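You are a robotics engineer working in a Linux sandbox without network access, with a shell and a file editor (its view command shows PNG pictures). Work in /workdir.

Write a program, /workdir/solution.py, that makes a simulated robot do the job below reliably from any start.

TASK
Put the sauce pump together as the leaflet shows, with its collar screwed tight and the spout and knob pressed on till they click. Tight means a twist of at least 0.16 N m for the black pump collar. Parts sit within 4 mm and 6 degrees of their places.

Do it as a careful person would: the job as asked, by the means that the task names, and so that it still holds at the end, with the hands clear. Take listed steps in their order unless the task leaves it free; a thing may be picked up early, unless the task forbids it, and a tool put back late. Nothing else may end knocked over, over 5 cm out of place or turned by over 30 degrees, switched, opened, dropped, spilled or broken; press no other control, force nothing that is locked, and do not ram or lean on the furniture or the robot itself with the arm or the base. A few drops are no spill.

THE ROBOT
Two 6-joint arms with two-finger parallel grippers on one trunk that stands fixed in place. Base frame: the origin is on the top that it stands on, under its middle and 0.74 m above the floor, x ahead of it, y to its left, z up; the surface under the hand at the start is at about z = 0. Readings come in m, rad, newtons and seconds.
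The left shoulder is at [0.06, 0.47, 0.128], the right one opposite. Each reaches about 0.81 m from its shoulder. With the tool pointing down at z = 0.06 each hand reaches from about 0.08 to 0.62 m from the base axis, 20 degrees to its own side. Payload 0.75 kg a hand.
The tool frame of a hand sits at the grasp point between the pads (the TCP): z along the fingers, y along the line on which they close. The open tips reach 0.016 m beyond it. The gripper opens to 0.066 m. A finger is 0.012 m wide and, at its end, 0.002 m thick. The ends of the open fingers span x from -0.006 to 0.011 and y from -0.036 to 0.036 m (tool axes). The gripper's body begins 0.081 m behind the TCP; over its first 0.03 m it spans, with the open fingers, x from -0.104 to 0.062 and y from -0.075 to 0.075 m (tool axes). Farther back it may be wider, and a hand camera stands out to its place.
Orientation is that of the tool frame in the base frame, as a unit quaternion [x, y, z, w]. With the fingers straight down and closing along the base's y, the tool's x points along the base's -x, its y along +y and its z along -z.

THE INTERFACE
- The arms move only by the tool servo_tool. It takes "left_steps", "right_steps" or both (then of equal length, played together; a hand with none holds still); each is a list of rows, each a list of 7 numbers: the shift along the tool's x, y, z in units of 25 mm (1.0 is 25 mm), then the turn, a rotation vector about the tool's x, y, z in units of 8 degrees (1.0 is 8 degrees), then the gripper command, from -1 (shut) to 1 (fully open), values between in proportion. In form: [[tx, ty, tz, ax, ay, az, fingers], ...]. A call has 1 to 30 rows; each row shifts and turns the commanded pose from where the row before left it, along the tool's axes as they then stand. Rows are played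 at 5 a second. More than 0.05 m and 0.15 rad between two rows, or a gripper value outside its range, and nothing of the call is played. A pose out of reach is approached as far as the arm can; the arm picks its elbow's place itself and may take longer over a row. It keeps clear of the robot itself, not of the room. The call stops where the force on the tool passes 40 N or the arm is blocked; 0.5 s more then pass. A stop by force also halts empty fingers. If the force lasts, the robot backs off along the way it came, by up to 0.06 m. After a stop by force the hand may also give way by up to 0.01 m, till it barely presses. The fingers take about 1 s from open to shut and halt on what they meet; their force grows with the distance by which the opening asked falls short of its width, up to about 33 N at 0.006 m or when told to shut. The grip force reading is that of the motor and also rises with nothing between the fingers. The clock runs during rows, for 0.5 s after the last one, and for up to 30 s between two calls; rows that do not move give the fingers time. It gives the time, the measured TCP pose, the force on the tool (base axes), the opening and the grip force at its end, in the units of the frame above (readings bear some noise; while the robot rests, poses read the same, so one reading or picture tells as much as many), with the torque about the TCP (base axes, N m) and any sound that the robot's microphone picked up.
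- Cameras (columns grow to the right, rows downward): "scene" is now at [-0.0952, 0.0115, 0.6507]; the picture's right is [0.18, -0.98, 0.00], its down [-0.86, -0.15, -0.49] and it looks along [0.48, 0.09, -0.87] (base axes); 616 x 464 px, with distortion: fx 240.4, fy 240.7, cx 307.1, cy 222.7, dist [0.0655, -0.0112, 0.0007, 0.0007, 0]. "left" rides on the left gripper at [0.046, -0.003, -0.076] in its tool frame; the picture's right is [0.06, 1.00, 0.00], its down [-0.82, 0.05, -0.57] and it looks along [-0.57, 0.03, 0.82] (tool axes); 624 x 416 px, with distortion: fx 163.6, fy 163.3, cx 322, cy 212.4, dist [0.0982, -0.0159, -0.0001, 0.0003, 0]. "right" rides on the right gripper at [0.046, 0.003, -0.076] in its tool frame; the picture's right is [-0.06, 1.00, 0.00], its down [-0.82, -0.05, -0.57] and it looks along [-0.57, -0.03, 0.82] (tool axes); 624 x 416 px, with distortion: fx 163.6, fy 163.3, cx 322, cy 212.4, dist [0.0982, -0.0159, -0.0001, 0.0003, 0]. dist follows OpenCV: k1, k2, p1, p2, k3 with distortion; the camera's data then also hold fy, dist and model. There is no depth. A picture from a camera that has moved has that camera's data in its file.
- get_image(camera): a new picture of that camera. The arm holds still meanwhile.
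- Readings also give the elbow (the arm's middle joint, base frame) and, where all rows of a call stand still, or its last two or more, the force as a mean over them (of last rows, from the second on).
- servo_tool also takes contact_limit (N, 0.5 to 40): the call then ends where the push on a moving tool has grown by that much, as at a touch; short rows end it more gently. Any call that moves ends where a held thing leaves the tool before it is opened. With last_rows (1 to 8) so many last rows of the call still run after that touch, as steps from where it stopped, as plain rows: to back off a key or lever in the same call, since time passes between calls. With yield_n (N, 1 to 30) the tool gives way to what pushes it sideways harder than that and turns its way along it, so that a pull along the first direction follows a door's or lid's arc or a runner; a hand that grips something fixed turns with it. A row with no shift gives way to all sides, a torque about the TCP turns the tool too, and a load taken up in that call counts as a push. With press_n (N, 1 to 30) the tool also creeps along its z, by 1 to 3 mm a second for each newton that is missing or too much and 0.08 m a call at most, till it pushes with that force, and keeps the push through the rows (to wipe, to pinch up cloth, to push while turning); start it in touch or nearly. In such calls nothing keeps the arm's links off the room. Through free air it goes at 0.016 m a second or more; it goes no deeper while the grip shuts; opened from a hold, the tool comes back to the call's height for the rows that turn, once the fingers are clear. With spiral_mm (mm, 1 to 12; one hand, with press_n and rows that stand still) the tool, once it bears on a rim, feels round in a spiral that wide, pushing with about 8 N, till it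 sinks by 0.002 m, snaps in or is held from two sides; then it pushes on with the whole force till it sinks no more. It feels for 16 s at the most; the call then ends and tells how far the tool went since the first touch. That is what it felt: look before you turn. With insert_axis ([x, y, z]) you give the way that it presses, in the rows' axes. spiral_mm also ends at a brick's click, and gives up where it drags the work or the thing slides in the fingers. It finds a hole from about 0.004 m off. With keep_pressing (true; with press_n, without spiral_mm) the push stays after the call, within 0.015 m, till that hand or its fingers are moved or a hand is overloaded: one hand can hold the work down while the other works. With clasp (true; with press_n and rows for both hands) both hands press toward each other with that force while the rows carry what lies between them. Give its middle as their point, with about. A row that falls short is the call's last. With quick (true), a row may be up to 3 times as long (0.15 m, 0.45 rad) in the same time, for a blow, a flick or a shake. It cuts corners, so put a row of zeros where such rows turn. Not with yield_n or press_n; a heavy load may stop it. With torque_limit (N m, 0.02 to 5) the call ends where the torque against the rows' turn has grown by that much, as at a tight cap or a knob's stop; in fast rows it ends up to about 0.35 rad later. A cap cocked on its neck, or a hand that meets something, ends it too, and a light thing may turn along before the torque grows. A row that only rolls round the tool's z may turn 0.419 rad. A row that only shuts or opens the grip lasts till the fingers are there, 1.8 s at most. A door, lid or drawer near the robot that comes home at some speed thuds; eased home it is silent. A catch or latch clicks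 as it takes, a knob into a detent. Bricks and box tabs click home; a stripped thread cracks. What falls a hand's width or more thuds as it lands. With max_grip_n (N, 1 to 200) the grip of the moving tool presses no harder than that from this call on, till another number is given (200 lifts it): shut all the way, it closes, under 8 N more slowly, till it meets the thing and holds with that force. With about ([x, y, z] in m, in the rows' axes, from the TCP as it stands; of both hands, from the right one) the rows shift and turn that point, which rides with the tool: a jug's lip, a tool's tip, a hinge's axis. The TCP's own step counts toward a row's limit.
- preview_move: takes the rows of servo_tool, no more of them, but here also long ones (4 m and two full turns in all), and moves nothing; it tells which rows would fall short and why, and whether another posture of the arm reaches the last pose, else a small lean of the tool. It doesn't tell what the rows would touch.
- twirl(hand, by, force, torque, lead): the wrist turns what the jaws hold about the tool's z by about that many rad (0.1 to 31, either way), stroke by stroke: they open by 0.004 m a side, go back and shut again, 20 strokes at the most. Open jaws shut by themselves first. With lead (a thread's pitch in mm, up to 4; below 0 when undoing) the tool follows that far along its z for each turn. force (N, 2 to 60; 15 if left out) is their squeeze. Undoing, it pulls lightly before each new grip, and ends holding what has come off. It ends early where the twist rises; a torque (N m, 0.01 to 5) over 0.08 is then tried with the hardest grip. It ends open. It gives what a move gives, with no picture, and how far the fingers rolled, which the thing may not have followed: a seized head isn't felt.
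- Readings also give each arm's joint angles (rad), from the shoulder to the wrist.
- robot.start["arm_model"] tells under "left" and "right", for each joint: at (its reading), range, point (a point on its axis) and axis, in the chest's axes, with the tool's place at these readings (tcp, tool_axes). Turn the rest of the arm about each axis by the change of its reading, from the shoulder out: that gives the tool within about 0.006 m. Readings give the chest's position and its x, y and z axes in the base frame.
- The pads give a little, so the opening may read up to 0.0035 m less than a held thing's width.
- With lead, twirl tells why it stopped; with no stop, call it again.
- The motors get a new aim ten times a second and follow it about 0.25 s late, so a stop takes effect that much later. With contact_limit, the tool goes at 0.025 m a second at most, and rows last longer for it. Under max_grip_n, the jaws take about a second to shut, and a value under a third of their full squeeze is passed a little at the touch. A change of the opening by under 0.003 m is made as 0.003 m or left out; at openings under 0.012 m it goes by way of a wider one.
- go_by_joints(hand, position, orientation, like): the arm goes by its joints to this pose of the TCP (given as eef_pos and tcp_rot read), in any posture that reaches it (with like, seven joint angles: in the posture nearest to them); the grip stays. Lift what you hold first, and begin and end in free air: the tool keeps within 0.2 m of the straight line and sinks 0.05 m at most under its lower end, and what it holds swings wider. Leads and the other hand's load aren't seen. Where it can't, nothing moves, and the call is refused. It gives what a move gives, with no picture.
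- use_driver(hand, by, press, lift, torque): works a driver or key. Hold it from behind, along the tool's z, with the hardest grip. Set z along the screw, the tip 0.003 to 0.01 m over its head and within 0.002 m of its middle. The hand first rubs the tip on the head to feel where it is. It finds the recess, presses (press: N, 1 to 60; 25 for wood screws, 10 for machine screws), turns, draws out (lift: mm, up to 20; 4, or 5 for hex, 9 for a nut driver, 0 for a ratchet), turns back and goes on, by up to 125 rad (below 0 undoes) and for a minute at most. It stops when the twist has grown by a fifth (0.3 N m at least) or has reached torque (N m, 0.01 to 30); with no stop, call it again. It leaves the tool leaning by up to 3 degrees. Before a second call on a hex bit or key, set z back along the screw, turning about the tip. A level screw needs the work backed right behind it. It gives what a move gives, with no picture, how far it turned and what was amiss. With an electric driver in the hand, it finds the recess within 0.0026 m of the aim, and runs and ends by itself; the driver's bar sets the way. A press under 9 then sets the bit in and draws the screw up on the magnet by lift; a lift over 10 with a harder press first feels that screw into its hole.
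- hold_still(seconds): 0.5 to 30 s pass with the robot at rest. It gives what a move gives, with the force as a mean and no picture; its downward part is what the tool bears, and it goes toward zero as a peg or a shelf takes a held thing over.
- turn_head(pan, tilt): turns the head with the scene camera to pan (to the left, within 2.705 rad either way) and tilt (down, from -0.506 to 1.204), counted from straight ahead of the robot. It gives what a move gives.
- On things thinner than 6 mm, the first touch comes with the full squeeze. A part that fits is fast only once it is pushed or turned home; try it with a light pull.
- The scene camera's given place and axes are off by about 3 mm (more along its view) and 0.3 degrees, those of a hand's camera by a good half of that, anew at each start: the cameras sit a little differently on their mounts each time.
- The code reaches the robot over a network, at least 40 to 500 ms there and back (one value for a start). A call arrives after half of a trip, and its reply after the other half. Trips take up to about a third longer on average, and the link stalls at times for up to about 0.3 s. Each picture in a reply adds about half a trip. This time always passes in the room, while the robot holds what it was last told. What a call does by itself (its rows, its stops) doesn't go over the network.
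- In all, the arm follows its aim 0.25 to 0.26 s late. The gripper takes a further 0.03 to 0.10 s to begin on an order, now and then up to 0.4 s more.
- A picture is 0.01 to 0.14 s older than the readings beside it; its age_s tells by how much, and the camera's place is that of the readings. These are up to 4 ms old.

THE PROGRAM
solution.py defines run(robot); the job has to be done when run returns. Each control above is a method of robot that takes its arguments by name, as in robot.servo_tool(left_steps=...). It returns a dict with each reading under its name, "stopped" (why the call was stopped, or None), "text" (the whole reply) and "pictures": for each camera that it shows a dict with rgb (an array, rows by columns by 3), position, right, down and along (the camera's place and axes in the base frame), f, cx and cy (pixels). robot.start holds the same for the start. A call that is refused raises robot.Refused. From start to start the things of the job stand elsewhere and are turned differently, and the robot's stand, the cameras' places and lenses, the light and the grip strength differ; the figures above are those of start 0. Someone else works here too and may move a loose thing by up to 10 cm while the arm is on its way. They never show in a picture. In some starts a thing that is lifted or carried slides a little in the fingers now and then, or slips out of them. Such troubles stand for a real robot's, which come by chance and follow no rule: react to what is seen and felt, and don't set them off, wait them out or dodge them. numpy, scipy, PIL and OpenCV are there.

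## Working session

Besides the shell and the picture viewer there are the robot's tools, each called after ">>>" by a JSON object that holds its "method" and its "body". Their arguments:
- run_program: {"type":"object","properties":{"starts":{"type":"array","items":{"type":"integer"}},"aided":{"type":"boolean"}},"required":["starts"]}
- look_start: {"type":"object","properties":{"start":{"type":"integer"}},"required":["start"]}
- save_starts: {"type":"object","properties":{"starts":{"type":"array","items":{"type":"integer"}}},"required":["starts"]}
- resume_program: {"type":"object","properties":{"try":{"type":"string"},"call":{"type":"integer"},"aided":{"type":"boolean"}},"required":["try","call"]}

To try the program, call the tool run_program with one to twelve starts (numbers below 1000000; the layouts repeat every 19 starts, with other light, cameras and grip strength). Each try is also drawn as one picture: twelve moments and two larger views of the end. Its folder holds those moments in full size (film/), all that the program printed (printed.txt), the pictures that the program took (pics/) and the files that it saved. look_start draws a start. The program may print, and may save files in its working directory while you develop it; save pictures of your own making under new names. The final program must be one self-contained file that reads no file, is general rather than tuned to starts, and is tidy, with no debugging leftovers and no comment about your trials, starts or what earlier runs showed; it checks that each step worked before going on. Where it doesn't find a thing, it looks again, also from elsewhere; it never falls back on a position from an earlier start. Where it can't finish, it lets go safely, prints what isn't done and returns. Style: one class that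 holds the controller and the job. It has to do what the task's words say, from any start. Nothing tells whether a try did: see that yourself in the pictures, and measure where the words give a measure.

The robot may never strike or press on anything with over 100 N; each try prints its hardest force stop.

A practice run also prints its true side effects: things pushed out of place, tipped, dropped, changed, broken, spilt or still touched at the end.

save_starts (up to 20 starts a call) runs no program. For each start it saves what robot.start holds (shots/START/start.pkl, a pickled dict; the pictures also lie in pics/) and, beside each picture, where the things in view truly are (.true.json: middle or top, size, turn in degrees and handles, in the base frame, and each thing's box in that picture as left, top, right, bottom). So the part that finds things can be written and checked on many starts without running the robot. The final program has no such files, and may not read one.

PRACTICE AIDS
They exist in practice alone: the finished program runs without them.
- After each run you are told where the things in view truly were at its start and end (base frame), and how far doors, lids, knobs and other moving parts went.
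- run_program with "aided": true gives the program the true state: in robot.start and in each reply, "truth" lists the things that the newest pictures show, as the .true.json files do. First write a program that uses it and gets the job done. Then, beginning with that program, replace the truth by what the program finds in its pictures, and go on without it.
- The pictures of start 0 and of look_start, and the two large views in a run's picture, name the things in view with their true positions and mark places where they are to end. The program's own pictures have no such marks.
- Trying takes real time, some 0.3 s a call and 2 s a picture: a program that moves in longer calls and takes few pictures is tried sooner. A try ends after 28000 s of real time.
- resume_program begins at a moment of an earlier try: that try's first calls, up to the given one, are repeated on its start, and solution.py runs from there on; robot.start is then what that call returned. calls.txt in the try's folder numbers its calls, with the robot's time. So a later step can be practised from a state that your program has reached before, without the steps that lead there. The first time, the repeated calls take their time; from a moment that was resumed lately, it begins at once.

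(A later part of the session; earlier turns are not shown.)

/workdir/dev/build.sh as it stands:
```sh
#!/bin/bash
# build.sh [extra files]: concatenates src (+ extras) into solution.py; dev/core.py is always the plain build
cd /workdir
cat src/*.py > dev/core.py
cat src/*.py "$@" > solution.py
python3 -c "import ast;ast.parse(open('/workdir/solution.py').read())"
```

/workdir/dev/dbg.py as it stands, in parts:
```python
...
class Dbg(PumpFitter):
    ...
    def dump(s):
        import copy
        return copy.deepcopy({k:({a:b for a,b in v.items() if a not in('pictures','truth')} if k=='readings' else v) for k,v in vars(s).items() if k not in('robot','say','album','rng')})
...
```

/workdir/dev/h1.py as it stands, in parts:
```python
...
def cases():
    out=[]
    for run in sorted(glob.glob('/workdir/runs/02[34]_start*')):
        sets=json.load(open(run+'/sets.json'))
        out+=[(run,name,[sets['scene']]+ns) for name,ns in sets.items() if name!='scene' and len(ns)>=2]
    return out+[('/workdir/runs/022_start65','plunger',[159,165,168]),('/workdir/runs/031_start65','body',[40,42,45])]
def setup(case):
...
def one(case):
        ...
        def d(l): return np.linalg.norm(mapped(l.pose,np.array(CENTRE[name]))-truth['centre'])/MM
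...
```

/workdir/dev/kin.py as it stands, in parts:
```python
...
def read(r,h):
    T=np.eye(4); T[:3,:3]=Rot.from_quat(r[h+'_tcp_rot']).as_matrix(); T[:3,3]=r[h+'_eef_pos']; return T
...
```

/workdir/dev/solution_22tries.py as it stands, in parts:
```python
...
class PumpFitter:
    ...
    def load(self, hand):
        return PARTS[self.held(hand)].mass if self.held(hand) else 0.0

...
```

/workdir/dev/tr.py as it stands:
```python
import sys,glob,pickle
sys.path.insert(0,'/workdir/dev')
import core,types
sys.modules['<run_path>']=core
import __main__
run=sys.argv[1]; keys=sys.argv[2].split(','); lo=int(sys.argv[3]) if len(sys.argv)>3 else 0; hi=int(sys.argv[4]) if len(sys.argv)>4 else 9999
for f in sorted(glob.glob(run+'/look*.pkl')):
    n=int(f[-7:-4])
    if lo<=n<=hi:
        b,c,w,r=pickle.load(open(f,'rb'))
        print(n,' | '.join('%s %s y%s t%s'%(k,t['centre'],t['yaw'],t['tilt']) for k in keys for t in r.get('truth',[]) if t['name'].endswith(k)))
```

```bash
cd /workdir; cat src/f_motion.py; cat dev/x5.py; cat dev/todo.txt
```

```text
    # ----------------------------------------------------------------------------------- motion

    def play(self, hand, aims):
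        """Sends the motors' aim through these poses, five a second."""
        poses = [self.aims[hand]]
        for aim in aims:
            step = (untwist(inverse(poses[-1]) @ aim) / spread(48, 8.4)).reshape(2, 3)
            count = int(np.linalg.norm(step, axis=1).max()) + 1
            poses += [between(poses[-1], aim, (row + 1) / count) for row in range(count)]
        rows = [[*(untwist(inverse(a) @ b) / spread(25, 8)).tolist(), float(2 * self.grips[hand] / FULL_OPENING - 1)]
                for a, b in zip(poses, poses[1:])]
        for first in range(0, len(rows), 30):
            reply = self.robot.servo_tool(**{hand + "_steps": rows[first:first + 30]})
            self.aims[hand] = poses[min(first + 30, len(rows))]
            self.note(reply)
            if reply["stopped"] or "out of reach" in reply["text"]:
                self.lose_aim(hand)
            if reply["stopped"]:
                break
        return reply

    def aim_for(self, hand, joints, force=None):
        """The aim that holds the joints at these angles against sag and friction, pressing down with a force (N).
        The friction turns round wherever a joint's way does."""
        wish = joints + self.trims[hand]
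        if force is None:
            self.ways[hand] = np.clip(self.ways[hand] + (wish - self.wishes[hand]) / 0.0015, -1, 1)
        self.wishes[hand] = wish
        return chain(hand, wish + servo_offset(hand, joints, self.load(hand) - (force or 0) / 9.81, self.ways[hand]))[0]

    def lose_aim(self, hand):
        """After the robot has moved the aim by itself, it is known only roughly."""
        self.astray.add(hand)
        self.ways[hand][:] = self.trims[hand][:] = 0
        self.wishes[hand] = self.joints[hand]
        self.aims[hand] = self.aim_for(hand, self.joints[hand])

    def regain_aim(self, hand):
        """Sets the aim outright, where the tool hangs in free air."""
        self.lose_aim(hand)
        aim = self.aims[hand]
        self.note(self.robot.go_by_joints(hand=hand, position=aim[:3, 3].tolist(),
                                          orientation=Rotation.from_matrix(aim[:3, :3]).as_quat().tolist(),
                                          like=np.insert(self.joints[hand], 2, 0).tolist()))
        self.astray.discard(hand)

    def glide(self, hand, path, speed, free=True):
        """Moves through joint angles, aiming ahead by the sag and friction. In free air, the miss trims the aim."""
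        path = np.array(path)
        tools = [chain(hand, joints)[0] for joints in path]
        steps = np.array([untwist(inverse(a) @ b) for a, b in zip(tools, tools[1:])])
        turning = min(0.45, 4.5 * speed)
        times = np.r_[0, np.cumsum(np.max([np.linalg.norm(steps[:, :3], axis=1) / speed,
                                           np.linalg.norm(steps[:, 3:], axis=1) / turning,
                                           np.abs(np.diff(path, axis=0)).max(1) / 0.6], axis=0))]
        shares = np.linspace(0, 1, int(5 * times[-1]) + 3)
        shares = (shares - np.sin(2 * np.pi * shares) / (4 * np.pi)) * times[-1]
        path = np.array([np.interp(shares, times, column) for column in path.T]).T
        aims = [self.aim_for(hand, joints) for joints in path[1:]]
        reply = self.play(hand, aims + aims[-1:])
        if free and (reply["stopped"] or np.linalg.norm((tools[-1] - self.read_pose(hand))[:3, 3]) > 0.018):
            self.lose_aim(hand)
            raise Trouble(f"the {hand} arm was held up on its way")
        if free:
            self.trims[hand] += np.clip(path[-1] - self.joints[hand], -0.02, 0.02)
        return reply

    def straight(self, hand, start, end):
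        """Joint angles along a straight move of the tool, or None where it leaves the arm's reach."""
        step = untwist(inverse(start) @ end)
        count = int(max(np.linalg.norm(step[:3]) / 0.01, np.linalg.norm(step[3:]) / 0.08)) + 2
        path = [self.joints_for(hand, start @ twist(step * share), 0.04) for share in np.linspace(0, 1, count)]
        if any(joints is None for joints in path) or np.abs(np.diff(path, axis=0)).max() > 0.5:
            return None
        return path

    def slide(self, hand, tool, speed=0.04, start=None):
        """Moves the tool straight to a pose; through free air, unless it goes on from an earlier goal (start)."""
        path = self.straight(hand, self.pose(hand) if start is None else start, tool)
        if path is None:
            raise Trouble(f"a pose is out of the {hand} arm's reach")
        return self.glide(hand, path, speed, start is None)

    def steer(self, hand, tool):
        """Trims the aim by a share of what the tool lies off this pose."""
        joints = self.joints_for(hand, tool, 0.1)
        if joints is not None:
            self.trims[hand] += 0.45 * np.clip(joints - self.joints[hand], -0.01, 0.01)

    def stir(self, hand, tool, part, radius, wiggle):
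        """Moves a part that bears on a rim round in a level spiral, turning it to and fro, till it drops in."""
        top = self.pose(hand)[2, 3]
        for half in range(6):
            angles = (half + np.linspace(0, 1, 13)) * np.pi
            moves = [frame(radius * angle / (6 * np.pi) * turn(2, angle)[:, 0], turn(2, wiggle * np.sin(2.5 * angle)))
                     for angle in angles]
            tools = [frame(part[:3, 3]) @ move @ frame(-part[:3, 3]) @ tool for move in moves]
            self.trace(hand, tools, 0.007)
            if top - self.pose(hand)[2, 3] > 0.0018:
                break
        self.trace(hand, [tools[-1], tool], 0.007)

    def trace(self, hand, tools, speed, free=False):
        """Moves through poses that lie close together."""
        path = [self.joints_for(hand, tool, 0.06) for tool in tools]
        if any(joints is None for joints in path):
            raise Trouble(f"a pose is out of the {hand} arm's reach")
        return self.glide(hand, path, speed, free)

    def bear(self, hand, force, tool=None):
        """Presses straight down with this force (N), at a pose or where the tool stands."""
        aim = self.aim_for(hand, self.joints[hand] if tool is None else self.joints_for(hand, tool, 0.1), force)
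        return self.play(hand, [between(self.aims[hand], aim, share) for share in (0.25, 0.5, 0.75, 1, 1, 1)])

    def twist_on(self, hand):
        """The twist (N m) against a clockwise turn about the vertical, from the wrist's last motor."""
        axis = self.read_pose(hand)[:3, 2]
        return np.dot(self.readings[hand + "_torque"], axis) / axis[2]

    def room(self, hand, path, opening=None, carried=None, but=()):
        """The least gap between an arm, with what it carries (name, pose in the tool), and the rest, along a path."""
        rows = []
        for joints in path:
            balls = self.balls(hand, joints, opening)
            if carried:
                skin = mapped(self.true_tool(hand, joints)[0] @ carried[1], SHAPES[carried[0]].skin)
                balls = np.vstack([balls, np.c_[skin, np.zeros(len(skin))]])
            rows.append(balls)
        balls = np.vstack(rows)
        gaps = self.gap(balls[:, :3], (*but, carried and carried[0]))
        if None not in but:
            gaps = np.minimum(gaps, balls[:, 2])
        return (gaps - balls[:, 3]).reshape(len(rows), -1).min(1)

    def travel(self, hand, tool):
        """Goes to a pose by a way that keeps clear of everything."""
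        if hand in self.astray:
            self.regain_aim(hand)
        name, start, goal = self.held(hand), self.joints[hand], self.joints_for(hand, tool, 0.04)
        if goal is None:
            raise Trouble(f"a pose is out of the {hand} arm's reach")
        carried = name and (name, self.pose(name, hand))
        opening = max(self.grips[hand], self.readings[hand + "_gripper_width"])
        ends = self.room(hand, [start, goal], opening, carried)

        def raised(pose, by, back):
            return self.straight(hand, pose, shifted(pose, by * UP - back * pose[:3, 2])) if by + back else []

        def ways():
            lifts = [(0, 0), (0.04, 0), (0, 0.04), (0.09, 0), (0.05, 0.05), (0.16, 0), (0.1, 0.08)]
            outs, ins = ([(sum(lift), path) for lift in lifts for path in [raised(pose, *lift)] if path is not None]
                         for pose in (self.pose(hand), tool))
            pairs = sorted(((a + b, out, into[::-1]) for a, out in outs for b, into in ins), key=lambda pair: pair[0])
            for _, out, into in pairs:
                yield [start, *out, *into, goal]
            for _ in range(150):
                _, out, into = pairs[self.random.integers(len(pairs))]
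                via = (start + goal) / 2 + self.random.normal([0, -0.25, 0, 0, -0.1, 0], [0.4, 0.3, 0.3, 0.3, 0.3, 0.6])
                yield [start, *out, np.clip(via, LOWEST, HIGHEST), *into, goal]

        best = (np.inf, None)
        for count, way in enumerate(ways()):
            path = [start] + [joints for a, b in zip(way, way[1:])
                              for joints in np.linspace(a, b, int(np.abs(b - a).max() / 0.05) + 2)[1:]]
            tools = np.array([self.true_tool(hand, joints)[0] for joints in path])
            wanted = np.min([gap - 0.001 + 0.15 * np.linalg.norm((tools - end)[:, :3, 3], axis=1)
                             for gap, end in zip(ends, tools[[0, -1]])], axis=0).clip(None, 0.03)
            shortfall = ((wanted - self.room(hand, path, opening, carried)) / (wanted.clip(0) + 0.004)).max()
            if name:
                # A part that is carried aslant may swing in the fingers.
                leans = [lean_of(tool @ carried[1]) for tool in tools]
                shortfall = max(shortfall, min(0.8, (max(leans) - max(leans[0], leans[-1]) - 10 * DEG) / (25 * DEG)))
            best = min(best, (shortfall, path), key=lambda pair: pair[0])
            if best[0] < min(0.05 + 0.01 * count, 0.5):
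                break
        if best[0] > 0.85:
            raise Trouble(f"no clear way was found for the {hand} arm")
        self.glide(hand, best[1], 0.1 if name else 0.14)

    def squeeze(self, hand, opening):
        """Sets the fingers, and gives the opening that they come to."""
        self.grips[hand] = opening
        self.play(hand, [self.aims[hand]] * 7)
        return self.readings[hand + "_gripper_width"]

    def park(self, hand):
        """Takes a hand out of the way of the other, and out of the scene camera's view."""
        rest = frame((0.26, 0.5 * SIDE[hand], 0.33), pointing(0, 0))
        if np.linalg.norm(self.pose(hand)[:3, 3] - rest[:3, 3]) > 0.05:
            self.travel(hand, rest)


class Clumsy(Dbg):
    """practice only: drops or lays down parts on purpose, then lets the program recover"""
    def spoil(s,name,mode):
        rng=s.rng; s.say('SPOIL',name,mode)
        if mode in('drop','near'):
            s.pick(name,s.chosen(name,s.goals(name))); hand=s.parents[name]; a,b=s.pose(name)[:3,3],s.pose('well')[:3,3]
            for _ in range(500):
                p=a+(b-a)*rng.uniform(.1,.9)+rng.normal(0,.03,3); p[2]=rng.uniform(.05,.16)
                P=frame(p,turn(2,rng.uniform(0,7))@turn(0,rng.choice([0,25])*DEG*(name!='lid'))@turn(2,rng.uniform(0,7))); P=P if mode=='drop' else frame(a+(b-a)/np.linalg.norm(b-a)*rng.uniform(0,.05)+rng.normal(0,.008,3)+rng.uniform(0,.05)*UP,cv2.Rodrigues(rng.normal(0,[.12,.12,.25]))[0]@s.pose(name)[:3,:3]); tool=P@s.pose(hand,name); j=s.joints_for(hand,tool)
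                if j is not None and s.reach_cost(hand,tool,.04)<(.6 if mode=='drop' else 3) and s.room(hand,[j],None,(name,s.pose(name,hand)))[0]>.012: break
            s.travel(hand,tool); s.lose(name); s.grips[hand]=FULL_OPENING
            s.slide(hand,shifted(tool,[rng.normal(0,.01),rng.normal(0,.01),.03]),.08); s.squeeze(hand,FULL_OPENING)
        else:
            for k in mode:
                s.muster(name); G=s.stopovers(name,SHAPES[name].rests[k]); s.pick(name,s.chosen(name,G)); s.deliver(name,G)
            s.lose(name); s.traces[name]=frame(s.traces[name][:3,3]+[rng.normal(0,.04),rng.normal(0,.04),.12])
        s.say('SPOILT',name,[(t['centre'],t['tilt']) for t in s.robot.last.get('truth',[]) if NAMES.get(t['name'])==name])
    def fit(s,name):
        if name in s.todo: s.muster('well',name); s.spoil(name,s.todo.pop(name))
        return super().fit(name)
def run(robot):
    s=Clumsy(robot); seed=int(robot.start['pictures']['scene']['rgb'].sum()); s.rng=np.random.default_rng(seed)
    import os
    for k,todo in enumerate(eval(open('/workdir/dev/todo.txt').read())):
        try: os.mkdir('/tmp/todo%d'%k); break
        except FileExistsError: pass
    s.todo=todo; print(todo)
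    try: s.assemble()
    except Exception as e: s.say(traceback.format_exc()); print('CRASH',repr(e))
    s.say('END',[(NAMES[t['name']],t['centre'],t['yaw'],t['tilt']) for t in s.robot.last.get('truth',[])])
[{'plunger': 'near', 'spout': 'near'}, {'body': 'near', 'spout': 'near'}, {'plunger': 'near', 'spout': 'near', 'knob': 'near'}, {'lid': 'near', 'plunger': 'near', 'spout': 'near'}, {'collar': 'near', 'spout': 'near'}, {'body': 'near', 'plunger': 'near', 'spout': 'near'}, {'spout': 'near', 'knob': 'near'}, {'plunger': 'near', 'collar': 'near', 'spout': 'near'}]
```

```bash
cd /workdir; sed -n 300,400p runs/037_start4/log.txt | cut -c1-210; python3 dev/tr.py runs/037_start4 lid,body,plunger 125 200
```

```text
134   302      push  right z 265.3 err [-0.3 -0.2  0.1] 0.2 F [1.8 6.6 0.5] w 10.8 T 0.00
135   303      push  right z 261.5 err [-0.4  0.2  0.2] 0.2 F [3.2 9.2 2.2] w 10.8 T 0.01
136   304      push  right z 257.7 err [-0.6  0.1  0.4] 0.3 F [ 2.9 10.2  3.5] w 10.8 T -0.01
137   306      push  right z 255.2 err [ 0.9 -0.   2. ] 0.4 F [2.7 7.8 3.1] w 10.8 T -0.00
138   307      push  right z 252.2 err [ 0.7 -0.8  2.9] 0.5 F [2.2 5.5 3.5] w 10.8 T -0.01
139   309      push  right z 246.9 err [ 0.2 -0.5  1.6] 0.2 F [0.8 3.1 3.3] w 10.8 T 0.03
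140   311      push  right z 241.9 err [ 0.2 -0.3  0.6] 0.2 F [1.4 2.1 2.4] w 10.8 T -0.00
141   312      push  right z 234.3 err [-0.3  0.2 -2.9] 0.3 F [1.3 1.1 2.6] w 10.8 T 0.01
142   314      push  right z 230.5 err [ 0.   0.5 -2.7] 0.3 F [2.  6.7 3.2] w 10.8 T 0.03
143   316      push  right z 228.9 err [ 0.4 -0.1 -0.4] 0.2 F [ 3.4 10.3  1.9] w 10.8 T 0.00
144   318      push  right z 225.2 err [-0.1 -0.1 -0.1] 0.2 F [2.9 6.4 2.2] w 10.8 T 0.03
145   319      push  right z 221.3 err [-0.3  0.2  0. ] 0.4 F [2.1 8.4 2. ] w 10.8 T 0.00
146   321      push  right z 216.9 err [-0.2  0.3 -0.4] 0.2 F [ 0.6 -0.8 -1.6] w 10.8 T 0.06
147   322      push  right z 213.8 err [-0.1  0.   0.5] 0.2 F [ 0.2 -0.9  0.9] w 10.8 T -0.01
148   324      push  right z 209.4 err [0.1 0.  0.1] 0.3 F [-0.1  1.1  1.9] w 10.8 T 0.01
149   326      push  right z 204.4 err [-0.5 -0.2 -0.9] 0.3 F [0.8 0.9 2.7] w 10.8 T -0.02
150   327      push  right z 200.1 err [-0.6 -0.4 -1.2] 0.2 F [0.5 2.2 2.3] w 10.8 T -0.08
151   329      push  right z 198.1 err [-0.2  0.5  0.8] 0.2 F [-1.4 -1.5  2.1] w 10.8 T 0.02
152   331      push  right z 193.5 err [-2.3  0.4  0.2] 0.3 F [0.4 0.7 2.9] w 10.8 T -0.01
153   332      push  right z 189.4 err [-1.2  0.2  0.1] 0.3 F [-0.8  1.3  2.6] w 10.8 T 0.01
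154   334      push  right z 185.3 err [-1.8  0.4  0. ] 0.3 F [-0.7  0.9  2.9] w 10.8 T -0.02
155   336      push  right z 180.4 err [-1.6  0.3 -0.9] 0.3 F [-0.7  1.9  3.1] w 10.8 T 0.01
156   337      push  right z 177.9 err [-2.1  0.5  0.7] 0.2 F [-0.7  2.7  2.8] w 10.8 T -0.05
157   339      push  right z 173.2 err [-2.1  0.4 -0.1] 0.3 F [-1.9  1.5  2.8] w 10.8 T 0.02
158   341      push  right z 170.6 err [-1.8  0.4  1.4] 0.3 F [-1.6  0.2  2.7] w 10.8 T 0.02
159   342      push  right z 167.6 err [-2.   0.8  2.3] 0.1 F [-2.6  0.   5.5] w 10.8 T -0.04
160   344      push  right z 163.1 err [-2.   0.5  1.9] 0.2 F [-2.8  1.8  4. ] w 10.8 T 0.04
161   346      push  right z 163.0 err [-2.3  1.   5.7] 0.6 F [-2.5 -3.4 13.7] w 10.8 T 0.05
162   346      look right leaflet:0.86 body:0.79 lid:0.61 plunger:0.76 | err plunger(4.4 -0.4 0.3 0.0 -0.5)
162   346         in hand plunger grip pt [2.5 0.  9.9] axis [-0.387  0.011 -0.922] world [167.8 -8.6 30.3 y-73 l0.5]
162   346      sits plunger {base=body cost=0.004761 hand=right}
162   346      = sits True 0.0s
162   346     let_go right
163   349      bear 0 [169.2 -10.6 162.3 y82 l157.0] F [-1.6 -2.3  6.1] T [-0.24  0.   -0.02] w 10.8 [('plunger', [0.162, -0.01, 0.102], 1)]
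164   352      squeeze right 0.0318 -> 31.7 0.0
165   355      push  right z 214.2 err [ 6.8 -1.3  0.9] 0.8 F [-0.5  1.8 -4. ] w 31.7 T -0.00
166   355     look right leaflet:0.89 body:0.82 lid:0.68 plunger:0.82 knob:0.81 | err plunger(4.5 0.5 -2.9 0.0 0.6)
166   355        on body plunger [-31.3 -0.0 14.4 y30 l0.6]
166   355    sits plunger {base=body cost=0} 0.004
166   355    = sits True 0.0s
166   355   = fit True 11.4s
167   355   look scene well:0.92 holder:0.90 leaflet:0.90 body:0.88 lid:0.82 plunger:0.88 collar:0.90 spout:0.87 | err 
167   355   SPOIL collar near
167   355   goals collar
167   355    plan collar .
167   355    = plan {cost=0.149 hand=right grasp=h-0 t23 x0 z12.0} 0.4s
167   355   = goals . 0.4s
167   355   plan collar .
167   355   = plan {cost=0.149 hand=right grasp=h-0 t23 x0 z12.0} 0.4s
167   355   pick collar {cost=0.149 hand=right grasp=h-0 t23 x0 z12.0}
167   355    approach right collar [-2.0 0.0 22.0 y0 l157.5]
167   355     park left
167   355     travel right [127.6 -294.7 72.8 y-53 l157.5]
169   366      glide right z 73.3 err [ 1.9 -1.4 -0.1] 0.5 F [-0.8  0.5  3.1] w 60.8 T 0.01
170   366     look right holder:0.89 collar:0.88 | err collar(1.5 -0.3 0.0 0.0 0.0)
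171   369     glide right z 48.2 err [-0.1 -0.1  0.3] 0.8 F [0.6 2.1 2.4] w 60.8 T 0.02
172   369     look right collar:0.88 | err collar(1.6 -0.3 0.0 0.0 0.0)
173   372     glide right z 27.9 err [-0.9  0.3  0.3] 0.3 F [0.4 1.2 3.2] w 60.8 T -0.05
174   374     glide right z 22.0 err [ 0.4 -0.1 -0.1] 0.3 F [-1.   1.1  3.2] w 60.8 T -0.00
175   374     look right collar:0.87 | err collar(1.6 -0.2 0.0 0.0 0.0)
176   378    squeeze right 0 -> 39.7 33.5
176   378    raise_hand right 0.03
177   380     push  right z 51.3 err [ 0.9  0.7 -0. ] 0.3 F [-0.2 -0.3 -5.3] w 39.7 T 0.01
178   380    look right holder:0.89 collar:0.88 | err collar(1.9 -0.8 0.1 0.0 0.9)
178   380       in hand collar grip pt [ 3.1 -0.4  8.8] axis [-0.379 -0.008 -0.925] world [143.3 -312.6 30.1 y-53 l0.9]
178   380   travel right [142.2 -263.4 62.8 y-43 l152.1]
179   382    glide right z 62.3 err [ 1.6 -0.1 -0.6] 0.3 F [ 0.2 -4.6 -1.9] w 39.7 T -0.00
179   382   lose collar
179   382    doubt collar
180   384   glide right z 93.3 err [-0.2  1.1  0.4] 0.3 F [ 0.1  0.  -4.2] w 65.7 T -0.02
181   387   squeeze right 0.066 -> 65.7 0.0
181   387   SPOILT collar [([0.149, -0.268, 0.01], 0)]
181   387   fit collar
182   387    look scene well:0.92 holder:0.89 leaflet:0.91 body:0.89 lid:0.82 plunger:0.89 spout:0.88 knob:0.90 | err 
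182   387    hunt collar
182   387     park left
182   387     park right
182   387      travel right [260.0 -500.0 330.0 y0 l180.0]
183   394       glide right z 330.9 err [-1.2 -0.1  0.9] 0.4 F [ 0.3  0.6 -4.5] w 65.7 T -0.04
184   394     look scene well:0.91 holder:0.89 leaflet:0.90 body:0.89 lid:0.83 plunger:0.89 spout:0.87 knob:0.90 | err 
184   394     ranked . collar .
184   394     = ranked {merit=0.7519 pose=[151.5 -266.9 -0.4 y-46 l1.0] shown=.} {merit=0.6954 pose=[151.0 -266.3 20.0 y123 l178.1] shown=.} {merit=0.6506 pose=[147.3 -262.1 27.4 y132 l157.8] shown=.} 0.5s
184   394     vantage . .
184   394     = vantage . 0.3s
184   394     park left
184   394     travel right [218.1 -302.7 174.7 y150 l157.1]
186   413      glide right z 172.5 err [-0.2  0.7 -2.2] 0.5 F [0.6 0.  3.2] w 65.7 T -0.05
187   413     look right well:0.86 holder:0.87 leaflet:0.88 lid:0.65 spout:0.84 knob:0.85 | err 
187   413     ranked . collar {merit=0.7519 pose=[151.5 -266.9 -0.4 y-46 l1.0] shown=.} {merit=0.6954 pose=[151.0 -266.3 20.0 y123 l178.1] shown=.} {merit=0.6506 pose=[147.3 -262.1 27.4 y132 l157.8] shown=.}
187   413     = ranked {merit=0.768 pose=[151.1 -267.2 0.3 y150 l0.5] shown=.} {merit=0.6709 pose=[151.0 -266.6 19.9 y103 l178.2] shown=.} {merit=0.6242 pose=[148.0 -263.2 21.0 y136 l157.1] shown=.} 2.5s
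187   413     vantage . .
187   413     = vantage . 0.3s
187   413     park left
187   413     travel right [86.6 -306.6 175.3 y30 l157.1]
188   427      glide right z 177.8 err [-1.2  1.8  2.7] 1.2 F [ 0.3  2.2 -2.2] w 65.7 T 0.06
189   427     look right well:0.78 holder:0.88 leaflet:0.86 lid:0.69 spout:0.69 knob:0.88 | err 
189   427     ranked . collar {merit=0.768 pose=[151.1 -267.2 0.3 y150 l0.5] shown=.} {merit=0.6709 pose=[151.0 -266.6 19.9 y103 l178.2] shown=.} {merit=0.6242 pose=[148.0 -263.2 21.0 y136 l157.1] shown=.}
189   427     = ranked {merit=0.805 pose=[151.0 -266.9 0.4 y151 l0.6] shown=.} {merit=0.6973 pose=[150.9 -266.3 20.2 y61 l178.0] shown=.} {merit=0.6782 pose=[138.4 -269.1 20.5 y100 l99.3] shown=.} 3.7s
189   427    goals collar
189   427     plan collar .
189   427     = plan {cost=0.1054 hand=right grasp=h-150 t15 x0 z12.0} 0.5s
126 lid [0.158, -0.042, 0.1] y-103.0 t0 | body [0.159, -0.041, 0.069] y-103.0 t0 | plunger [0.361, -0.214, 0.123] y-106.0 t1
128 lid [0.158, -0.042, 0.1] y-103.0 t0 | body [0.159, -0.041, 0.069] y-103.0 t0 | plunger [0.165, -0.012, 0.216] y-73.0 t1
129 lid [0.158, -0.042, 0.1] y-103.0 t0 | body [0.159, -0.041, 0.069] y-103.0 t0 | plunger [0.165, -0.012, 0.216] y-73.0 t1
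133 lid [0.158, -0.042, 0.1] y-103.0 t0 | body [0.159, -0.041, 0.069] y-103.0 t0 | plunger [0.163, -0.011, 0.204] y-73.0 t1
162 lid [0.154, -0.04, 0.097] y-103.0 t13 | body [0.155, -0.04, 0.072] y-103.0 t1 | plunger [0.162, -0.01, 0.102] y-72.0 t1
166 lid [0.154, -0.04, 0.097] y-103.0 t12 | body [0.155, -0.04, 0.072] y-103.0 t1 | plunger [0.161, -0.01, 0.102] y-72.0 t0
167 lid [0.154, -0.04, 0.097] y-103.0 t12 | body [0.155, -0.04, 0.072] y-103.0 t1 | plunger [0.161, -0.01, 0.102] y-72.0 t0
170 lid [0.154, -0.04, 0.097] y-103.0 t12 | body [0.155, -0.04, 0.072] y-103.0 t1 | plunger [0.161, -0.01, 0.102] y-72.0 t0
172 lid [0.154, -0.04, 0.097] y-103.0 t12 | body [0.155, -0.04, 0.072] y-103.0 t1 | plunger [0.161, -0.01, 0.102] y-72.0 t0
175 lid [0.154, -0.04, 0.097] y-103.0 t12 | body [0.155, -0.04, 0.072] y-103.0 t1 | plunger [0.161, -0.01, 0.102] y-72.0 t0
178 lid [0.154, -0.04, 0.097] y-103.0 t12 | body [0.155, -0.04, 0.072] y-103.0 t1 | plunger [0.161, -0.01, 0.102] y-72.0 t0
182 lid [0.154, -0.04, 0.097] y-103.0 t12 | body [0.155, -0.04, 0.072] y-103.0 t1 | plunger [0.161, -0.01, 0.102] y-72.0 t0
184 lid [0.154, -0.04, 0.097] y-103.0 t12 | body [0.155, -0.04, 0.072] y-103.0 t1 | plunger [0.161, -0.01, 0.102] y-72.0 t0
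187 lid [0.154, -0.04, 0.097] y-103.0 t12 | body [0.155, -0.04, 0.072] y-103.0 t1 | plunger [0.161, -0.01, 0.102] y-72.0 t0
189 lid [0.154, -0.04, 0.097] y-103.0 t12 | body [0.155, -0.04, 0.072] y-103.0 t1 | plunger [0.161, -0.01, 0.102] y-72.0 t0
191 lid [0.154, -0.04, 0.097] y-103.0 t12 | body [0.155, -0.04, 0.072] y-103.0 t1 | plunger [0.161, -0.01, 0.102] y-72.0 t0
193 lid [0.154, -0.04, 0.097] y-103.0 t12 | body [0.155, -0.04, 0.072] y-103.0 t1 | plunger [0.161, -0.01, 0.102] y-72.0 t0
196 lid [0.154, -0.04, 0.097] y-103.0 t12 | body [0.155, -0.04, 0.072] y-103.0 t1 | plunger [0.161, -0.01, 0.102] y-72.0 t0
198 lid [0.154, -0.04, 0.097] y-103.0 t12 | body [0.155, -0.04, 0.072] y-103.0 t1 | plunger [0.161, -0.01, 0.102] y-72.0 t0
```

```bash
cd /workdir; ls -d runs/037*; cat dev/h1.py; cat dev/lk.py; cat dev/ol.py; sed -n 200,338p src/b_shapes.py
```

```text
runs/037_start1
runs/037_start17
runs/037_start2
runs/037_start3
runs/037_start4
runs/037_start5
runs/037_start6
runs/037_start7
"""offline: hunt on the recorded drops. usage: h1.py [name]"""
import os; os.environ['OMP_NUM_THREADS']=os.environ['OPENBLAS_NUM_THREADS']='1'
import sys; sys.path.insert(0,'/workdir/dev')
exec(open('/workdir/dev/lk.py').read())
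cv2.setNumThreads(1)
def cases():
    out=[]
    for run in sorted(glob.glob('/workdir/runs/02[34]_start*')):
        sets=json.load(open(run+'/sets.json'))
        out+=[(run,name,[sets['scene']]+ns) for name,ns in sets.items() if name!='scene' and len(ns)>=2]
    return out+[('/workdir/runs/022_start65','plunger',[159,165,168]),('/workdir/runs/031_start65','body',[40,42,45])]
def setup(case):
    run,name,ns=case; views=[]; cams=[]; truth=None
    album=[]
    for n in looks(run):
        if n<ns[0] and load(run,n)[1]=='scene':
            s,c,w,r=load(run,n); pad(s)
            if name in s.parents: s.look(c,*w); album+=s.album
    for n in ns:
        s,c,w,r=load(run,n); pad(s)
        if name in s.parents: s.lose(name)
        s.album=album; v=s.look(c); v=s.news(v,name) if c=='scene' else v; views.append(v); cams.append(s.pose(v.eye))
        truth=next((t for t in r['truth'] if NAMES.get(t['name'])==name),truth)
    for v,cam,eye in zip(views,cams,PAST_EYES): s.put(eye,None,cam,spread(.7,.15)); v.eye=eye
    return s,views,truth
def one(case):
    run,name,ns=case; s,views,truth=setup(case); leads=[]; out=['%s %s true tilt %d z %.0f'%(run.split('/')[-1],name,truth['tilt'],truth['centre'][2]/MM)]
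    near=np.r_[s.traces[name][:2,3],.2]
    for k in range(len(views)):
        t=time.time(); leads+=s.leads(views[k],name,WORKTOP if k==0 else near); t1=time.time()
        leads=s.ranked(views[:k+1],name,leads)
        def d(l): return np.linalg.norm(mapped(l.pose,np.array(CENTRE[name]))-truth['centre'])/MM
        def ok(l): return d(l)<12 and abs(lean_of(l.pose)/DEG-truth['tilt'])<15
        out.append('   %d %s'%(k,'GOOD' if ok(leads[0]) else 'bad ')+' '.join('%s%.2f/%d(%.0fmm %.0f)'%('*'*int(ok(l)),l.merit,l.shown,d(l),lean_of(l.pose)/DEG) for l in leads[:4])+' %.0f+%.0fs'%(t1-t,time.time()-t1))
    s.restore(leads[0].outcome); ims=[crop(s,v,name,size=260) for v in views]
    return '\n'.join(out),ims+[ims[0]*0]*(4-len(ims))
if __name__=='__main__':
    from multiprocessing import Pool
    C=[c for c in cases() if len(sys.argv)<2 or c[1] in sys.argv[1:] or c[0].split('/')[-1] in sys.argv[1:]]; C.sort(key=lambda c:c[1]); ims={}
    with Pool(2) as p:
        for c,(o,im) in zip(C,p.imap(one,C)): print(o,flush=True); ims.setdefault(c[1],[]).extend(im)
    for n,im in ims.items(): tile(im,8,'/workdir/dev/h_%s.png'%n)
import sys,glob,pickle,importlib
sys.path.insert(0,'/workdir/dev')
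exec(open('/workdir/dev/core.py').read()); exec(open('/workdir/dev/tools.py').read())
from sheet import sheet as tile
class Replay:
    def __init__(s,r): s.r=r
    def get_image(s,camera): return s.r
def load(run,n,cls=None):
    b,c,w,r=pickle.load(open('%s/look%03d.pkl'%(run,n),'rb'))
    s=(cls or PumpFitter).__new__(cls or PumpFitter); vars(s).update(b); s.robot=Replay(r); vars(s).setdefault('step',None); pad(s); return s,c,w,r
def looks(run): return sorted(int(f.split('look')[-1][:-4]) for f in glob.glob(run+'/look*.pkl'))
def crop(s,v,name,k=5,size=500,marks=True):
    P=mapped(inverse(s.pose(v.eye))@s.pose(name),SHAPES[name].skin); u=pixels(v,P); c=(u.min(0)+u.max(0))/2; k=min(k*2,size*0.85/max(np.ptp(u,axis=0)))
    M=np.array([[k,0,size/2-k*c[0]],[0,k,size/2-k*c[1]]]); im=cv2.warpAffine(v.rgb.astype(np.uint8),M,(size,size),flags=cv2.INTER_CUBIC)
    if marks:
        m=s.marks(v,[name],s.state)
        if len(m.points):
            for p in s.projected(v,m,s.state).places: cv2.circle(im,tuple(int(a) for a in np.round((M@[*p,1])*8)),10,(0,255,0),-1,cv2.LINE_AA,3)
    return im
import sys,cv2,numpy as np
sys.path.insert(0,'/workdir/dev')
from sheet import sheet as tile
run=sys.argv[1]; ims=[]
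for n in sys.argv[2:]:
    im=cv2.imread('%s/o%03d.jpg'%(run,int(n)))[:,:,::-1].copy(); im=im[40:680,224:1024].copy() if im.shape[0]==832 else cv2.resize(im,(800,640)); cv2.putText(im,n,(10,30),0,1,(255,255,0),2); ims.append(im)
tile(ims,2,'/workdir/dev/v.png')
FINGER_BALLS = np.array([(x, y, z, radius) for z, y, radius, xs in (
    (15, 1.2, 1.5, (-3, 2, 7)), (8, 2.5, 2.5, (-3, 2, 7)), (0, 4, 3.5, (-4, 2, 8)), (-10, 6.5, 5, (-4, 8)),
    (-22, 9.5, 7, (-5, 9)), (-36, 13, 9, (-6, 11)), (-52, 16, 11, (-8, 5, 18)), (-70, 16, 12, (-8, 12)))
    for x in xs]) * MM
HAND_BALLS = np.array([(x, y, -97, 18) for x in (-18, 18) for y in (-60, -30, 0, 30, 60)]
                      + [(48, 0, -80, 15), (-50, 0, -112, 24), (-80, 0, -106, 27), (0, 0, -135, 38),
                         (0, 0, -175, 40)]) * MM


def hand_balls(tool, opening):
    """Balls that enclose the fingers and the hand."""
    finger = FINGER_BALLS + [0, opening / 2, 0, 0]
    balls = np.vstack([finger, finger * [1, -1, 1, 1], HAND_BALLS])
    return np.c_[mapped(tool, balls[:, :3]), balls[:, 3]]


def arm_balls(hand, joints):
    """Balls that enclose the arm above the hand."""
    shoulder, elbow, wrist = chain(hand, joints)[1][1:4]
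    links = np.vstack([np.linspace(wrist, elbow, 8), np.linspace(elbow, shoulder, 7)[1:5]])
    return np.c_[links, [0.045, 0.045, 0.04, 0.03, 0.03, 0.035, 0.045, 0.05] + [0.05] * 4]


# ------------------------------------------------------------------------------------- pictures

COVERED, STALE = 1, 2


def picture(camera, data):
    """A picture with what the edge and colour tests need, and the camera's pose as it is read.
    Its mask marks the pixels that the hand covers, and those whose edges are stale and do not count."""
    rgb = data["rgb"].astype(np.float32)
    left, _, right = np.linalg.svd(np.c_[data["right"], data["down"], data["along"]])
    return Bag(eye=camera + " eye", read=frame(data["position"], left @ right), rgb=rgb, tones=16 * np.sqrt(rgb + 6),
               focal=(float(data["f"]), float(data.get("fy", data["f"]))),
               centre=(float(data["cx"]), float(data["cy"])), lens=[float(k) for k in data.get("dist", np.zeros(5))],
               mask=np.zeros(rgb.shape[:2], np.uint8), balls=np.zeros((0, 4)), maps={})


def pixels(view, points):
    """Where points in the camera's frame show in the picture."""
    flat = points[..., :2] / np.maximum(points[..., 2:], 0.002)
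    x, y = flat[..., 0], flat[..., 1]
    square = np.minimum(x * x + y * y, 5.3)
    k1, k2, p1, p2 = view.lens[:4]
    scale = 1 + square * (k1 + k2 * square) + 2 * (p1 * y + p2 * x).clip(-0.01, 0.01)
    return np.stack([(x * scale + p2 * square) * view.focal[0] + view.centre[0],
                     (y * scale + p1 * square) * view.focal[1] + view.centre[1]], -1)


def sample(image, places, blend=cv2.INTER_LINEAR, outside=0.0):
    """The image's values at an array of pixel places."""
    count = places.size // 2
    grid = np.zeros((count // 1024 * 1024 + 1024, 2), np.float32)
    grid[:count] = places.reshape(-1, 2).clip(-9999, 9999)
    values = cv2.remap(image, grid.reshape(-1, 1024, 2), None, blend, borderValue=(outside,) * 4)
    return values.reshape(len(grid), -1)[:count].reshape(places.shape[:-1] + image.shape[2:])


def finger_mask(view, mount, opening):
    """Marks the pixels that a hand's own fingers and body cover."""
    mask = np.zeros_like(view.mask)
    share = np.linspace(0, 1, 20)[:, None]
    for side in (-1, 1):
        for hull in FINGER_HULLS:
            points = mapped(inverse(mount), (hull + [0, opening / 2, 0]) * [1, side, 1])
            rim = cv2.convexHull((points[:, :2] / np.maximum(points[:, 2:], 0.004)).astype(np.float32))
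            rim = (rim * (1 - share) + np.roll(rim, -1, axis=0) * share).reshape(-1, 2)
            cv2.fillPoly(mask, [pixels(view, np.c_[rim, np.ones(len(rim))]).round().astype(np.int32)], COVERED)
    mask[int(view.centre[1] + 1.1 * view.focal[1]):] = COVERED
    return cv2.dilate(mask, np.ones((5, 5), np.uint8))


def colour_map(view, colour):
    """From -1 (surely not) to 1 (surely) for each pixel."""
    if colour not in view.maps:
        red, green, blue = np.moveaxis(cv2.GaussianBlur(view.rgb, (0, 0), 0.7), 2, 0)
        value = np.maximum(np.maximum(red, green), blue)
        usual = np.percentile(value[view.mask != COVERED], 65)
        if colour == "plain":
            level = 2 - cv2.morphologyEx(np.sqrt(value), cv2.MORPH_GRADIENT, np.ones((3, 3))) * 2.5
            level = np.minimum(level, (value / usual - 0.5) * 8)
        else:
            level = {"red": ((red - green) / (red + 15) - 0.31) * 10, "blue": ((blue - red) / (blue + 15) - 0.27) * 8,
                     "dark": (0.53 - value / usual) * 9, "bright": (blue / usual - 0.85) * 6}[colour]
        view.maps[colour] = (level.clip(-1, 1) * (view.mask != COVERED)).astype(np.float32)
    return view.maps[colour]


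def edge_field(view, blur):
    """Blurred edge strength as a vector of twice the edge's angle: clutter cancels out in it."""
    if blur not in view.maps:
        tones = cv2.GaussianBlur(view.tones, (0, 0), 0.6)
        dx, dy = (cv2.Sobel(tones, cv2.CV_32F, *order, scale=0.125) for order in ((1, 0), (0, 1)))
        field = np.dstack([(dx * dx - dy * dy).mean(2), (2 * dx * dy).mean(2)])
        field *= ((view.mask == 0) / (np.linalg.norm(field, axis=2) + 9))[..., None]
        view.maps[blur] = cv2.GaussianBlur(field, (0, 0), blur)
    return view.maps[blur]


def edge_match(view, blur, places, normals):
    field = sample(edge_field(view, blur), places)
    x, y = normals[..., 0], normals[..., 1]
    return field[..., 0] * (x * x - y * y) + field[..., 1] * 2 * x * y


def edge_peaks(view, places, normals, reach):
    """Offsets and weights of the best edges that cross each normal, within reach pixels."""
    offsets = np.arange(-np.ceil(reach) - 1, np.ceil(reach) + 1.1, 0.5)
    line = places[:, None] + offsets[:, None] * normals[:, None]
    aside = 1.2 * normals[:, None, ::-1] * [1, -1]
    tones = sum(sample(view.tones, line + k * aside, cv2.INTER_CUBIC) for k in (-1, 0, 1)) / 3
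    slope = np.sqrt(((tones[:, 2:] - tones[:, :-2]) ** 2).mean(2))
    covered = sample(view.mask, line[:, 1:-1], cv2.INTER_NEAREST, COVERED) > 0
    before, here, after = slope[:, :-2], slope[:, 1:-1], slope[:, 2:]
    peak = (here > before) & (here >= after) & ~covered[:, :-2] & ~covered[:, 2:]
    where = offsets[2:-2] + peak * 0.25 * (before - after) / np.minimum(before - 2 * here + after, -1e-6)
    weights = peak * here ** 2 / (here ** 2 + 9) * np.sqrt(here / (here + 25))
    best = np.argsort(-weights, axis=1)[:, :6]
    return np.take_along_axis(where, best, 1), np.take_along_axis(weights, best, 1)


def nearest_edges(peaks, offsets, width):
    """The offset of the edge near each expected offset, and how sure it is (0 to 1)."""
    where, weights = peaks
    pull = weights * np.exp(-0.5 * ((where - offsets[:, None]) / width) ** 2)
    total = pull.sum(1)
    return (pull * where).sum(1) / (total + 1e-9), total / (total + 0.08)


def distinct(keys, scores, apart, count):
    """The indices of the best scores whose keys lie this far apart."""
    order, chosen = np.argsort(-scores), []
    while len(order) and len(chosen) < count:
        chosen.append(order[0])
        order = order[np.linalg.norm(keys[order] - keys[order[0]], axis=1) > apart]
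    return chosen
```

```bash
cd /workdir; for r in runs/0[23]*; do if [ -f $r/log.txt ]; then grep -n " hunt " $r/log.txt | awk -v r=$r '{print r, $1, $(NF)}' | tr '\n' ';'; fi; done | sed 's/runs\///g' | fold -w 200 | head -40; df -h /workdir | tail -1
```

```text
026_start1 278:136 plunger;026_start1 452:233 collar;026_start1 765:439 spout;026_start1 1059:589 knob;026_start2 281:146 plunger;028_start2 12:219 lid;031_start65 113: body;031_start73 651:386 knob;0
31_start74 181: lid;032_start75 568:132 plunger;032_start79 455: lid;032_start79 2314:434 knob;032_start80 933:403 knob;033_start11 361: body;033_start4 342: body;033_start4 2831:338 collar;033_start4
 4133:570 spout;033_start4 6433:610 knob;033_start6 488: lid;033_start6 2028:155 plunger;033_start6 2344:158 there');033_start6 2349:159 plunger;033_start6 2659:160 there');033_start6 2664:161 plunger
;033_start6 2978:162 there');033_start6 2983:163 plunger;033_start6 3293:164 there');033_start6 3298:165 plunger;033_start6 3616:166 there');033_start6 3621:167 plunger;033_start6 3935:168 there');033
_start6 3940:169 plunger;033_start6 4258:170 there');033_start6 4263:171 plunger;033_start6 4581:172 there');033_start6 4586:173 plunger;033_start6 4896:174 there');033_start6 4901:175 plunger;033_sta
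rt6 5215:176 there');033_start9 702:154 plunger;033_start9 1034:157 there');033_start9 1039:158 plunger;033_start9 1369:159 there');033_start9 1374:160 plunger;033_start9 1704:161 there');033_start9 1
709:162 plunger;033_start9 2035:163 there');033_start9 2040:164 plunger;033_start9 2374:165 there');033_start9 2379:166 plunger;033_start9 2713:167 there');033_start9 2718:168 plunger;033_start9 3040:
169 there');033_start9 3045:170 plunger;033_start9 3371:171 there');033_start9 3376:172 plunger;033_start9 3702:173 there');033_start9 3707:174 plunger;033_start9 4033:175 there');034_start12 189: lid
;034_start12 362:170 plunger;034_start12 784:458 spout;034_start6 268:134 plunger;034_start6 415:211 collar;034_start6 899:502 knob;034_start9 115: body;037_start1 126: body;037_start1 383:163 plunger
;037_start1 809:440 spout;037_start1 947:496 spout;037_start17 610:361 spout;037_start17 673:384 spout;037_start2 218: lid;037_start2 374:174 plunger;037_start2 458:200 plunger;037_start2 895:480 spou
t;037_start3 126: body;037_start3 682:377 spout;037_start3 770:406 spout;037_start3 860:433 spout;037_start4 374:182 collar;037_start4 693:404 spout;037_start5 314:149 plunger;037_start5 763:437 spout
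;037_start5 906:503 knob;037_start6 300:141 plunger;037_start7 383:164 plunger;037_start7 824:453 spout;/dev/vda        252G   12G   70G  15% /
```

```bash
cd /workdir; cat dev/tools.py | head -60; cat > dev/h2.py <<'EOF'
"""lists the recorded hunts: (run, name, look numbers)"""
import re,glob,json
out=[]
for f in sorted(glob.glob('/workdir/runs/0[23]*/log.txt')):
    run=f[:-8]; L=open(f).read().split('\n'); i=0
    for i,l in enumerate(L):
        m=re.match(r' *(\d+) +\d+( +)hunt (\w+)$',l)
        if not m: continue
        ns=[]
        for k in L[i+1:]:
            n=re.match(r' *(\d+) +\d+( +)(\S+) ?(\w*)',k)
            if not n: continue
            if len(n[2])<=len(m[2]): break
            if n[3]=='look': ns.append(int(n[1]))
        if len(ns)>=2: out.append((run,m[3],ns))
json.dump(out,open('/workdir/dev/hunts.json','w'))
for o in out: print(o[0][-12:],o[1],o[2])
EOF
python3 dev/h2.py
```

```text
# ---- practice only
import pickle, time, json
np.set_printoptions(precision=4, suppress=True, linewidth=200)
NAMES={'steel sauce well':'well','pump body':'body','pump lid':'lid','pump plunger':'plunger','black pump collar':'collar','pump spout':'spout','red pump knob':'knob','pump parts holder':'holder','leaflet':'leaflet'}
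CENTRE={'well':(0,0,.0475),'body':(0,0,.057),'lid':(0,0,.012),'plunger':(0,0,.072),'collar':(0,0,.01),'spout':(.0375,0,.015),'knob':(0,0,.014),'holder':(0,0,.026),'leaflet':(0,0,.1325)}
def truth_error(s,things,names=None):
    out={}
    for t in things:
        n=NAMES.get(t['name'])
        if n in s.known() and (names is None or n in names):
            T=s.pose(n); p=SHAPES[n].period
            dy=(yaw_of(T)-t['yaw']*DEG+p/2)%p-p/2 if p else 0
            out[n]=np.r_[(mapped(T,np.array(CENTRE[n]))-t['centre'])/MM,dy/DEG,lean_of(T)/DEG-t['tilt']]
    return out
def show(e): return ' '.join('%s(%s)'%(n,' '.join('%.1f'%a for a in v)) for n,v in e.items())
def overlay(s,view,k=2,names=None):
    im=cv2.resize(view.rgb.astype(np.uint8),None,fx=k,fy=k,interpolation=cv2.INTER_CUBIC)
    names=names or s.known()
    if not names: return im
    m=s.marks(view,names,s.state)
    if len(m.points):
        p=s.projected(view,m,s.state); v=getattr(view,'verdicts',{})
        for u,o in zip(p.places,m.owners):
            q=v.get(names[o]); col=(0,255,255) if q is None else (0,255,0) if q>SURE else (255,0,255)
            cv2.circle(im,tuple(int(a) for a in np.round(((u+.5)*k-.5)*8)),8,col,-1,cv2.LINE_AA,3)
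    return im
def pad(s):
    vars(s).setdefault('album',[]); vars(s).setdefault('holds',{})
    if PAST_EYES[0] in s.slots: return
    n=len(s.state); m=n+6*len(PAST_EYES)
    for k,e in enumerate(PAST_EYES): s.slots[e]=slice(n+6*k,n+6*k+6)
    s.state=np.r_[s.state,np.zeros(m-n)]; c=np.zeros((m,m)); c[:n,:n]=s.cov; s.cov=c
    s.traces={k:frame(v) for k,v in s.traces.items()}
def wrapped(angle): return (angle + np.pi) % (2 * np.pi) - np.pi
s/026_start1 plunger [138, 140, 142]
s/026_start1 collar [235, 237, 239, 242, 244, 247]
s/026_start1 spout [442, 444, 446, 449]
s/026_start1 knob [591, 593, 595]
s/026_start2 plunger [149, 152, 156]
s/028_start2 lid [221, 223, 226]
/031_start65 body [40, 42, 45]
/031_start73 knob [388, 390, 392]
/031_start74 lid [85, 87, 89]
/032_start75 plunger [135, 138, 140]
/032_start79 lid [100, 102, 104]
/032_start79 knob [436, 438, 440, 443]
/032_start80 knob [405, 407, 409]
/033_start11 body [47, 50, 54]
s/033_start4 body [39, 41, 43]
s/033_start4 collar [341, 343, 345]
s/033_start4 spout [573, 575, 577]
s/033_start4 knob [612, 614, 616]
s/033_start6 lid [96, 98, 101]
/034_start12 lid [95, 97, 99, 101, 103, 105]
/034_start12 plunger [172, 174, 176]
/034_start12 spout [460, 462, 464, 467]
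s/034_start6 plunger [136, 138, 140]
s/034_start6 collar [213, 215, 217, 220, 222, 225]
s/034_start6 knob [504, 506, 509, 512]
s/034_start9 body [54, 57, 59, 62, 65, 67]
s/037_start1 body [38, 40, 43]
s/037_start1 plunger [165, 167, 170]
s/037_start1 spout [442, 444, 447]
s/037_start1 spout [499, 501, 503]
/037_start17 spout [363, 365, 367]
/037_start17 spout [386, 388, 391, 393]
s/037_start2 lid [101, 103, 106]
s/037_start2 plunger [176, 178, 181, 184, 187, 190]
s/037_start2 plunger [202, 204, 206]
s/037_start2 spout [482, 484, 487]
s/037_start3 body [38, 40, 43]
s/037_start3 spout [379, 381, 383, 385, 387, 389]
s/037_start3 spout [408, 410, 412, 414, 417, 420]
s/037_start3 spout [435, 437, 439, 441]
s/037_start4 collar [184, 187, 189]
s/037_start4 spout [407, 409, 412]
s/037_start5 plunger [151, 153, 155, 157, 159]
s/037_start5 spout [439, 441, 443]
s/037_start5 knob [505, 507, 509]
s/037_start6 plunger [143, 145, 148, 151, 154, 156]
s/037_start7 plunger [166, 168, 170]
s/037_start7 spout [455, 457, 459, 462, 466, 468]
```

```bash
cd /workdir; dev/build.sh; cp dev/solution_22tries.py solution.py; cat > dev/h3.py <<'EOF'
"""offline: prepares the recorded hunts as pickles (state + views + truth)"""
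import os; os.environ['OMP_NUM_THREADS']=os.environ['OPENBLAS_NUM_THREADS']='1'
import sys; A=sys.argv[1:]; sys.argv=sys.argv[:1]
exec(open('/workdir/dev/h1.py').read().split("def one(case)")[0])
def prep(case):
    run,name,ns=case; out='/workdir/dev/hunts/%s_%s_%d.pkl'%(name,run.split('/')[-1],ns[0])
    if os.path.exists(out): return out
    try: s,views,truth=setup(case)
    except Exception as e: return repr(e)+out
    for v in views: v.maps={}
    pickle.dump(({k:v for k,v in vars(s).items() if k not in('robot','album')},views,truth,name),open(out,'wb')); return out
if __name__=='__main__':
    from multiprocessing import Pool
    os.makedirs('/workdir/dev/hunts',exist_ok=True)
    C=[tuple(c) for c in json.load(open('/workdir/dev/hunts.json'))]+cases()[:-2]
    with Pool(2) as p:
        for o in p.imap(prep,C): print(o[-50:],flush=True)
EOF
(time python3 dev/h3.py) > dev/h3.out 2>&1; tail -5 dev/h3.out; ls dev/hunts | wc -l; grep -i error dev/h3.out
```

```text
/workdir/dev/hunts/knob_024_start5_121.pkl

real	2m30.740s
user	4m37.174s
sys	0m8.194s
82
```

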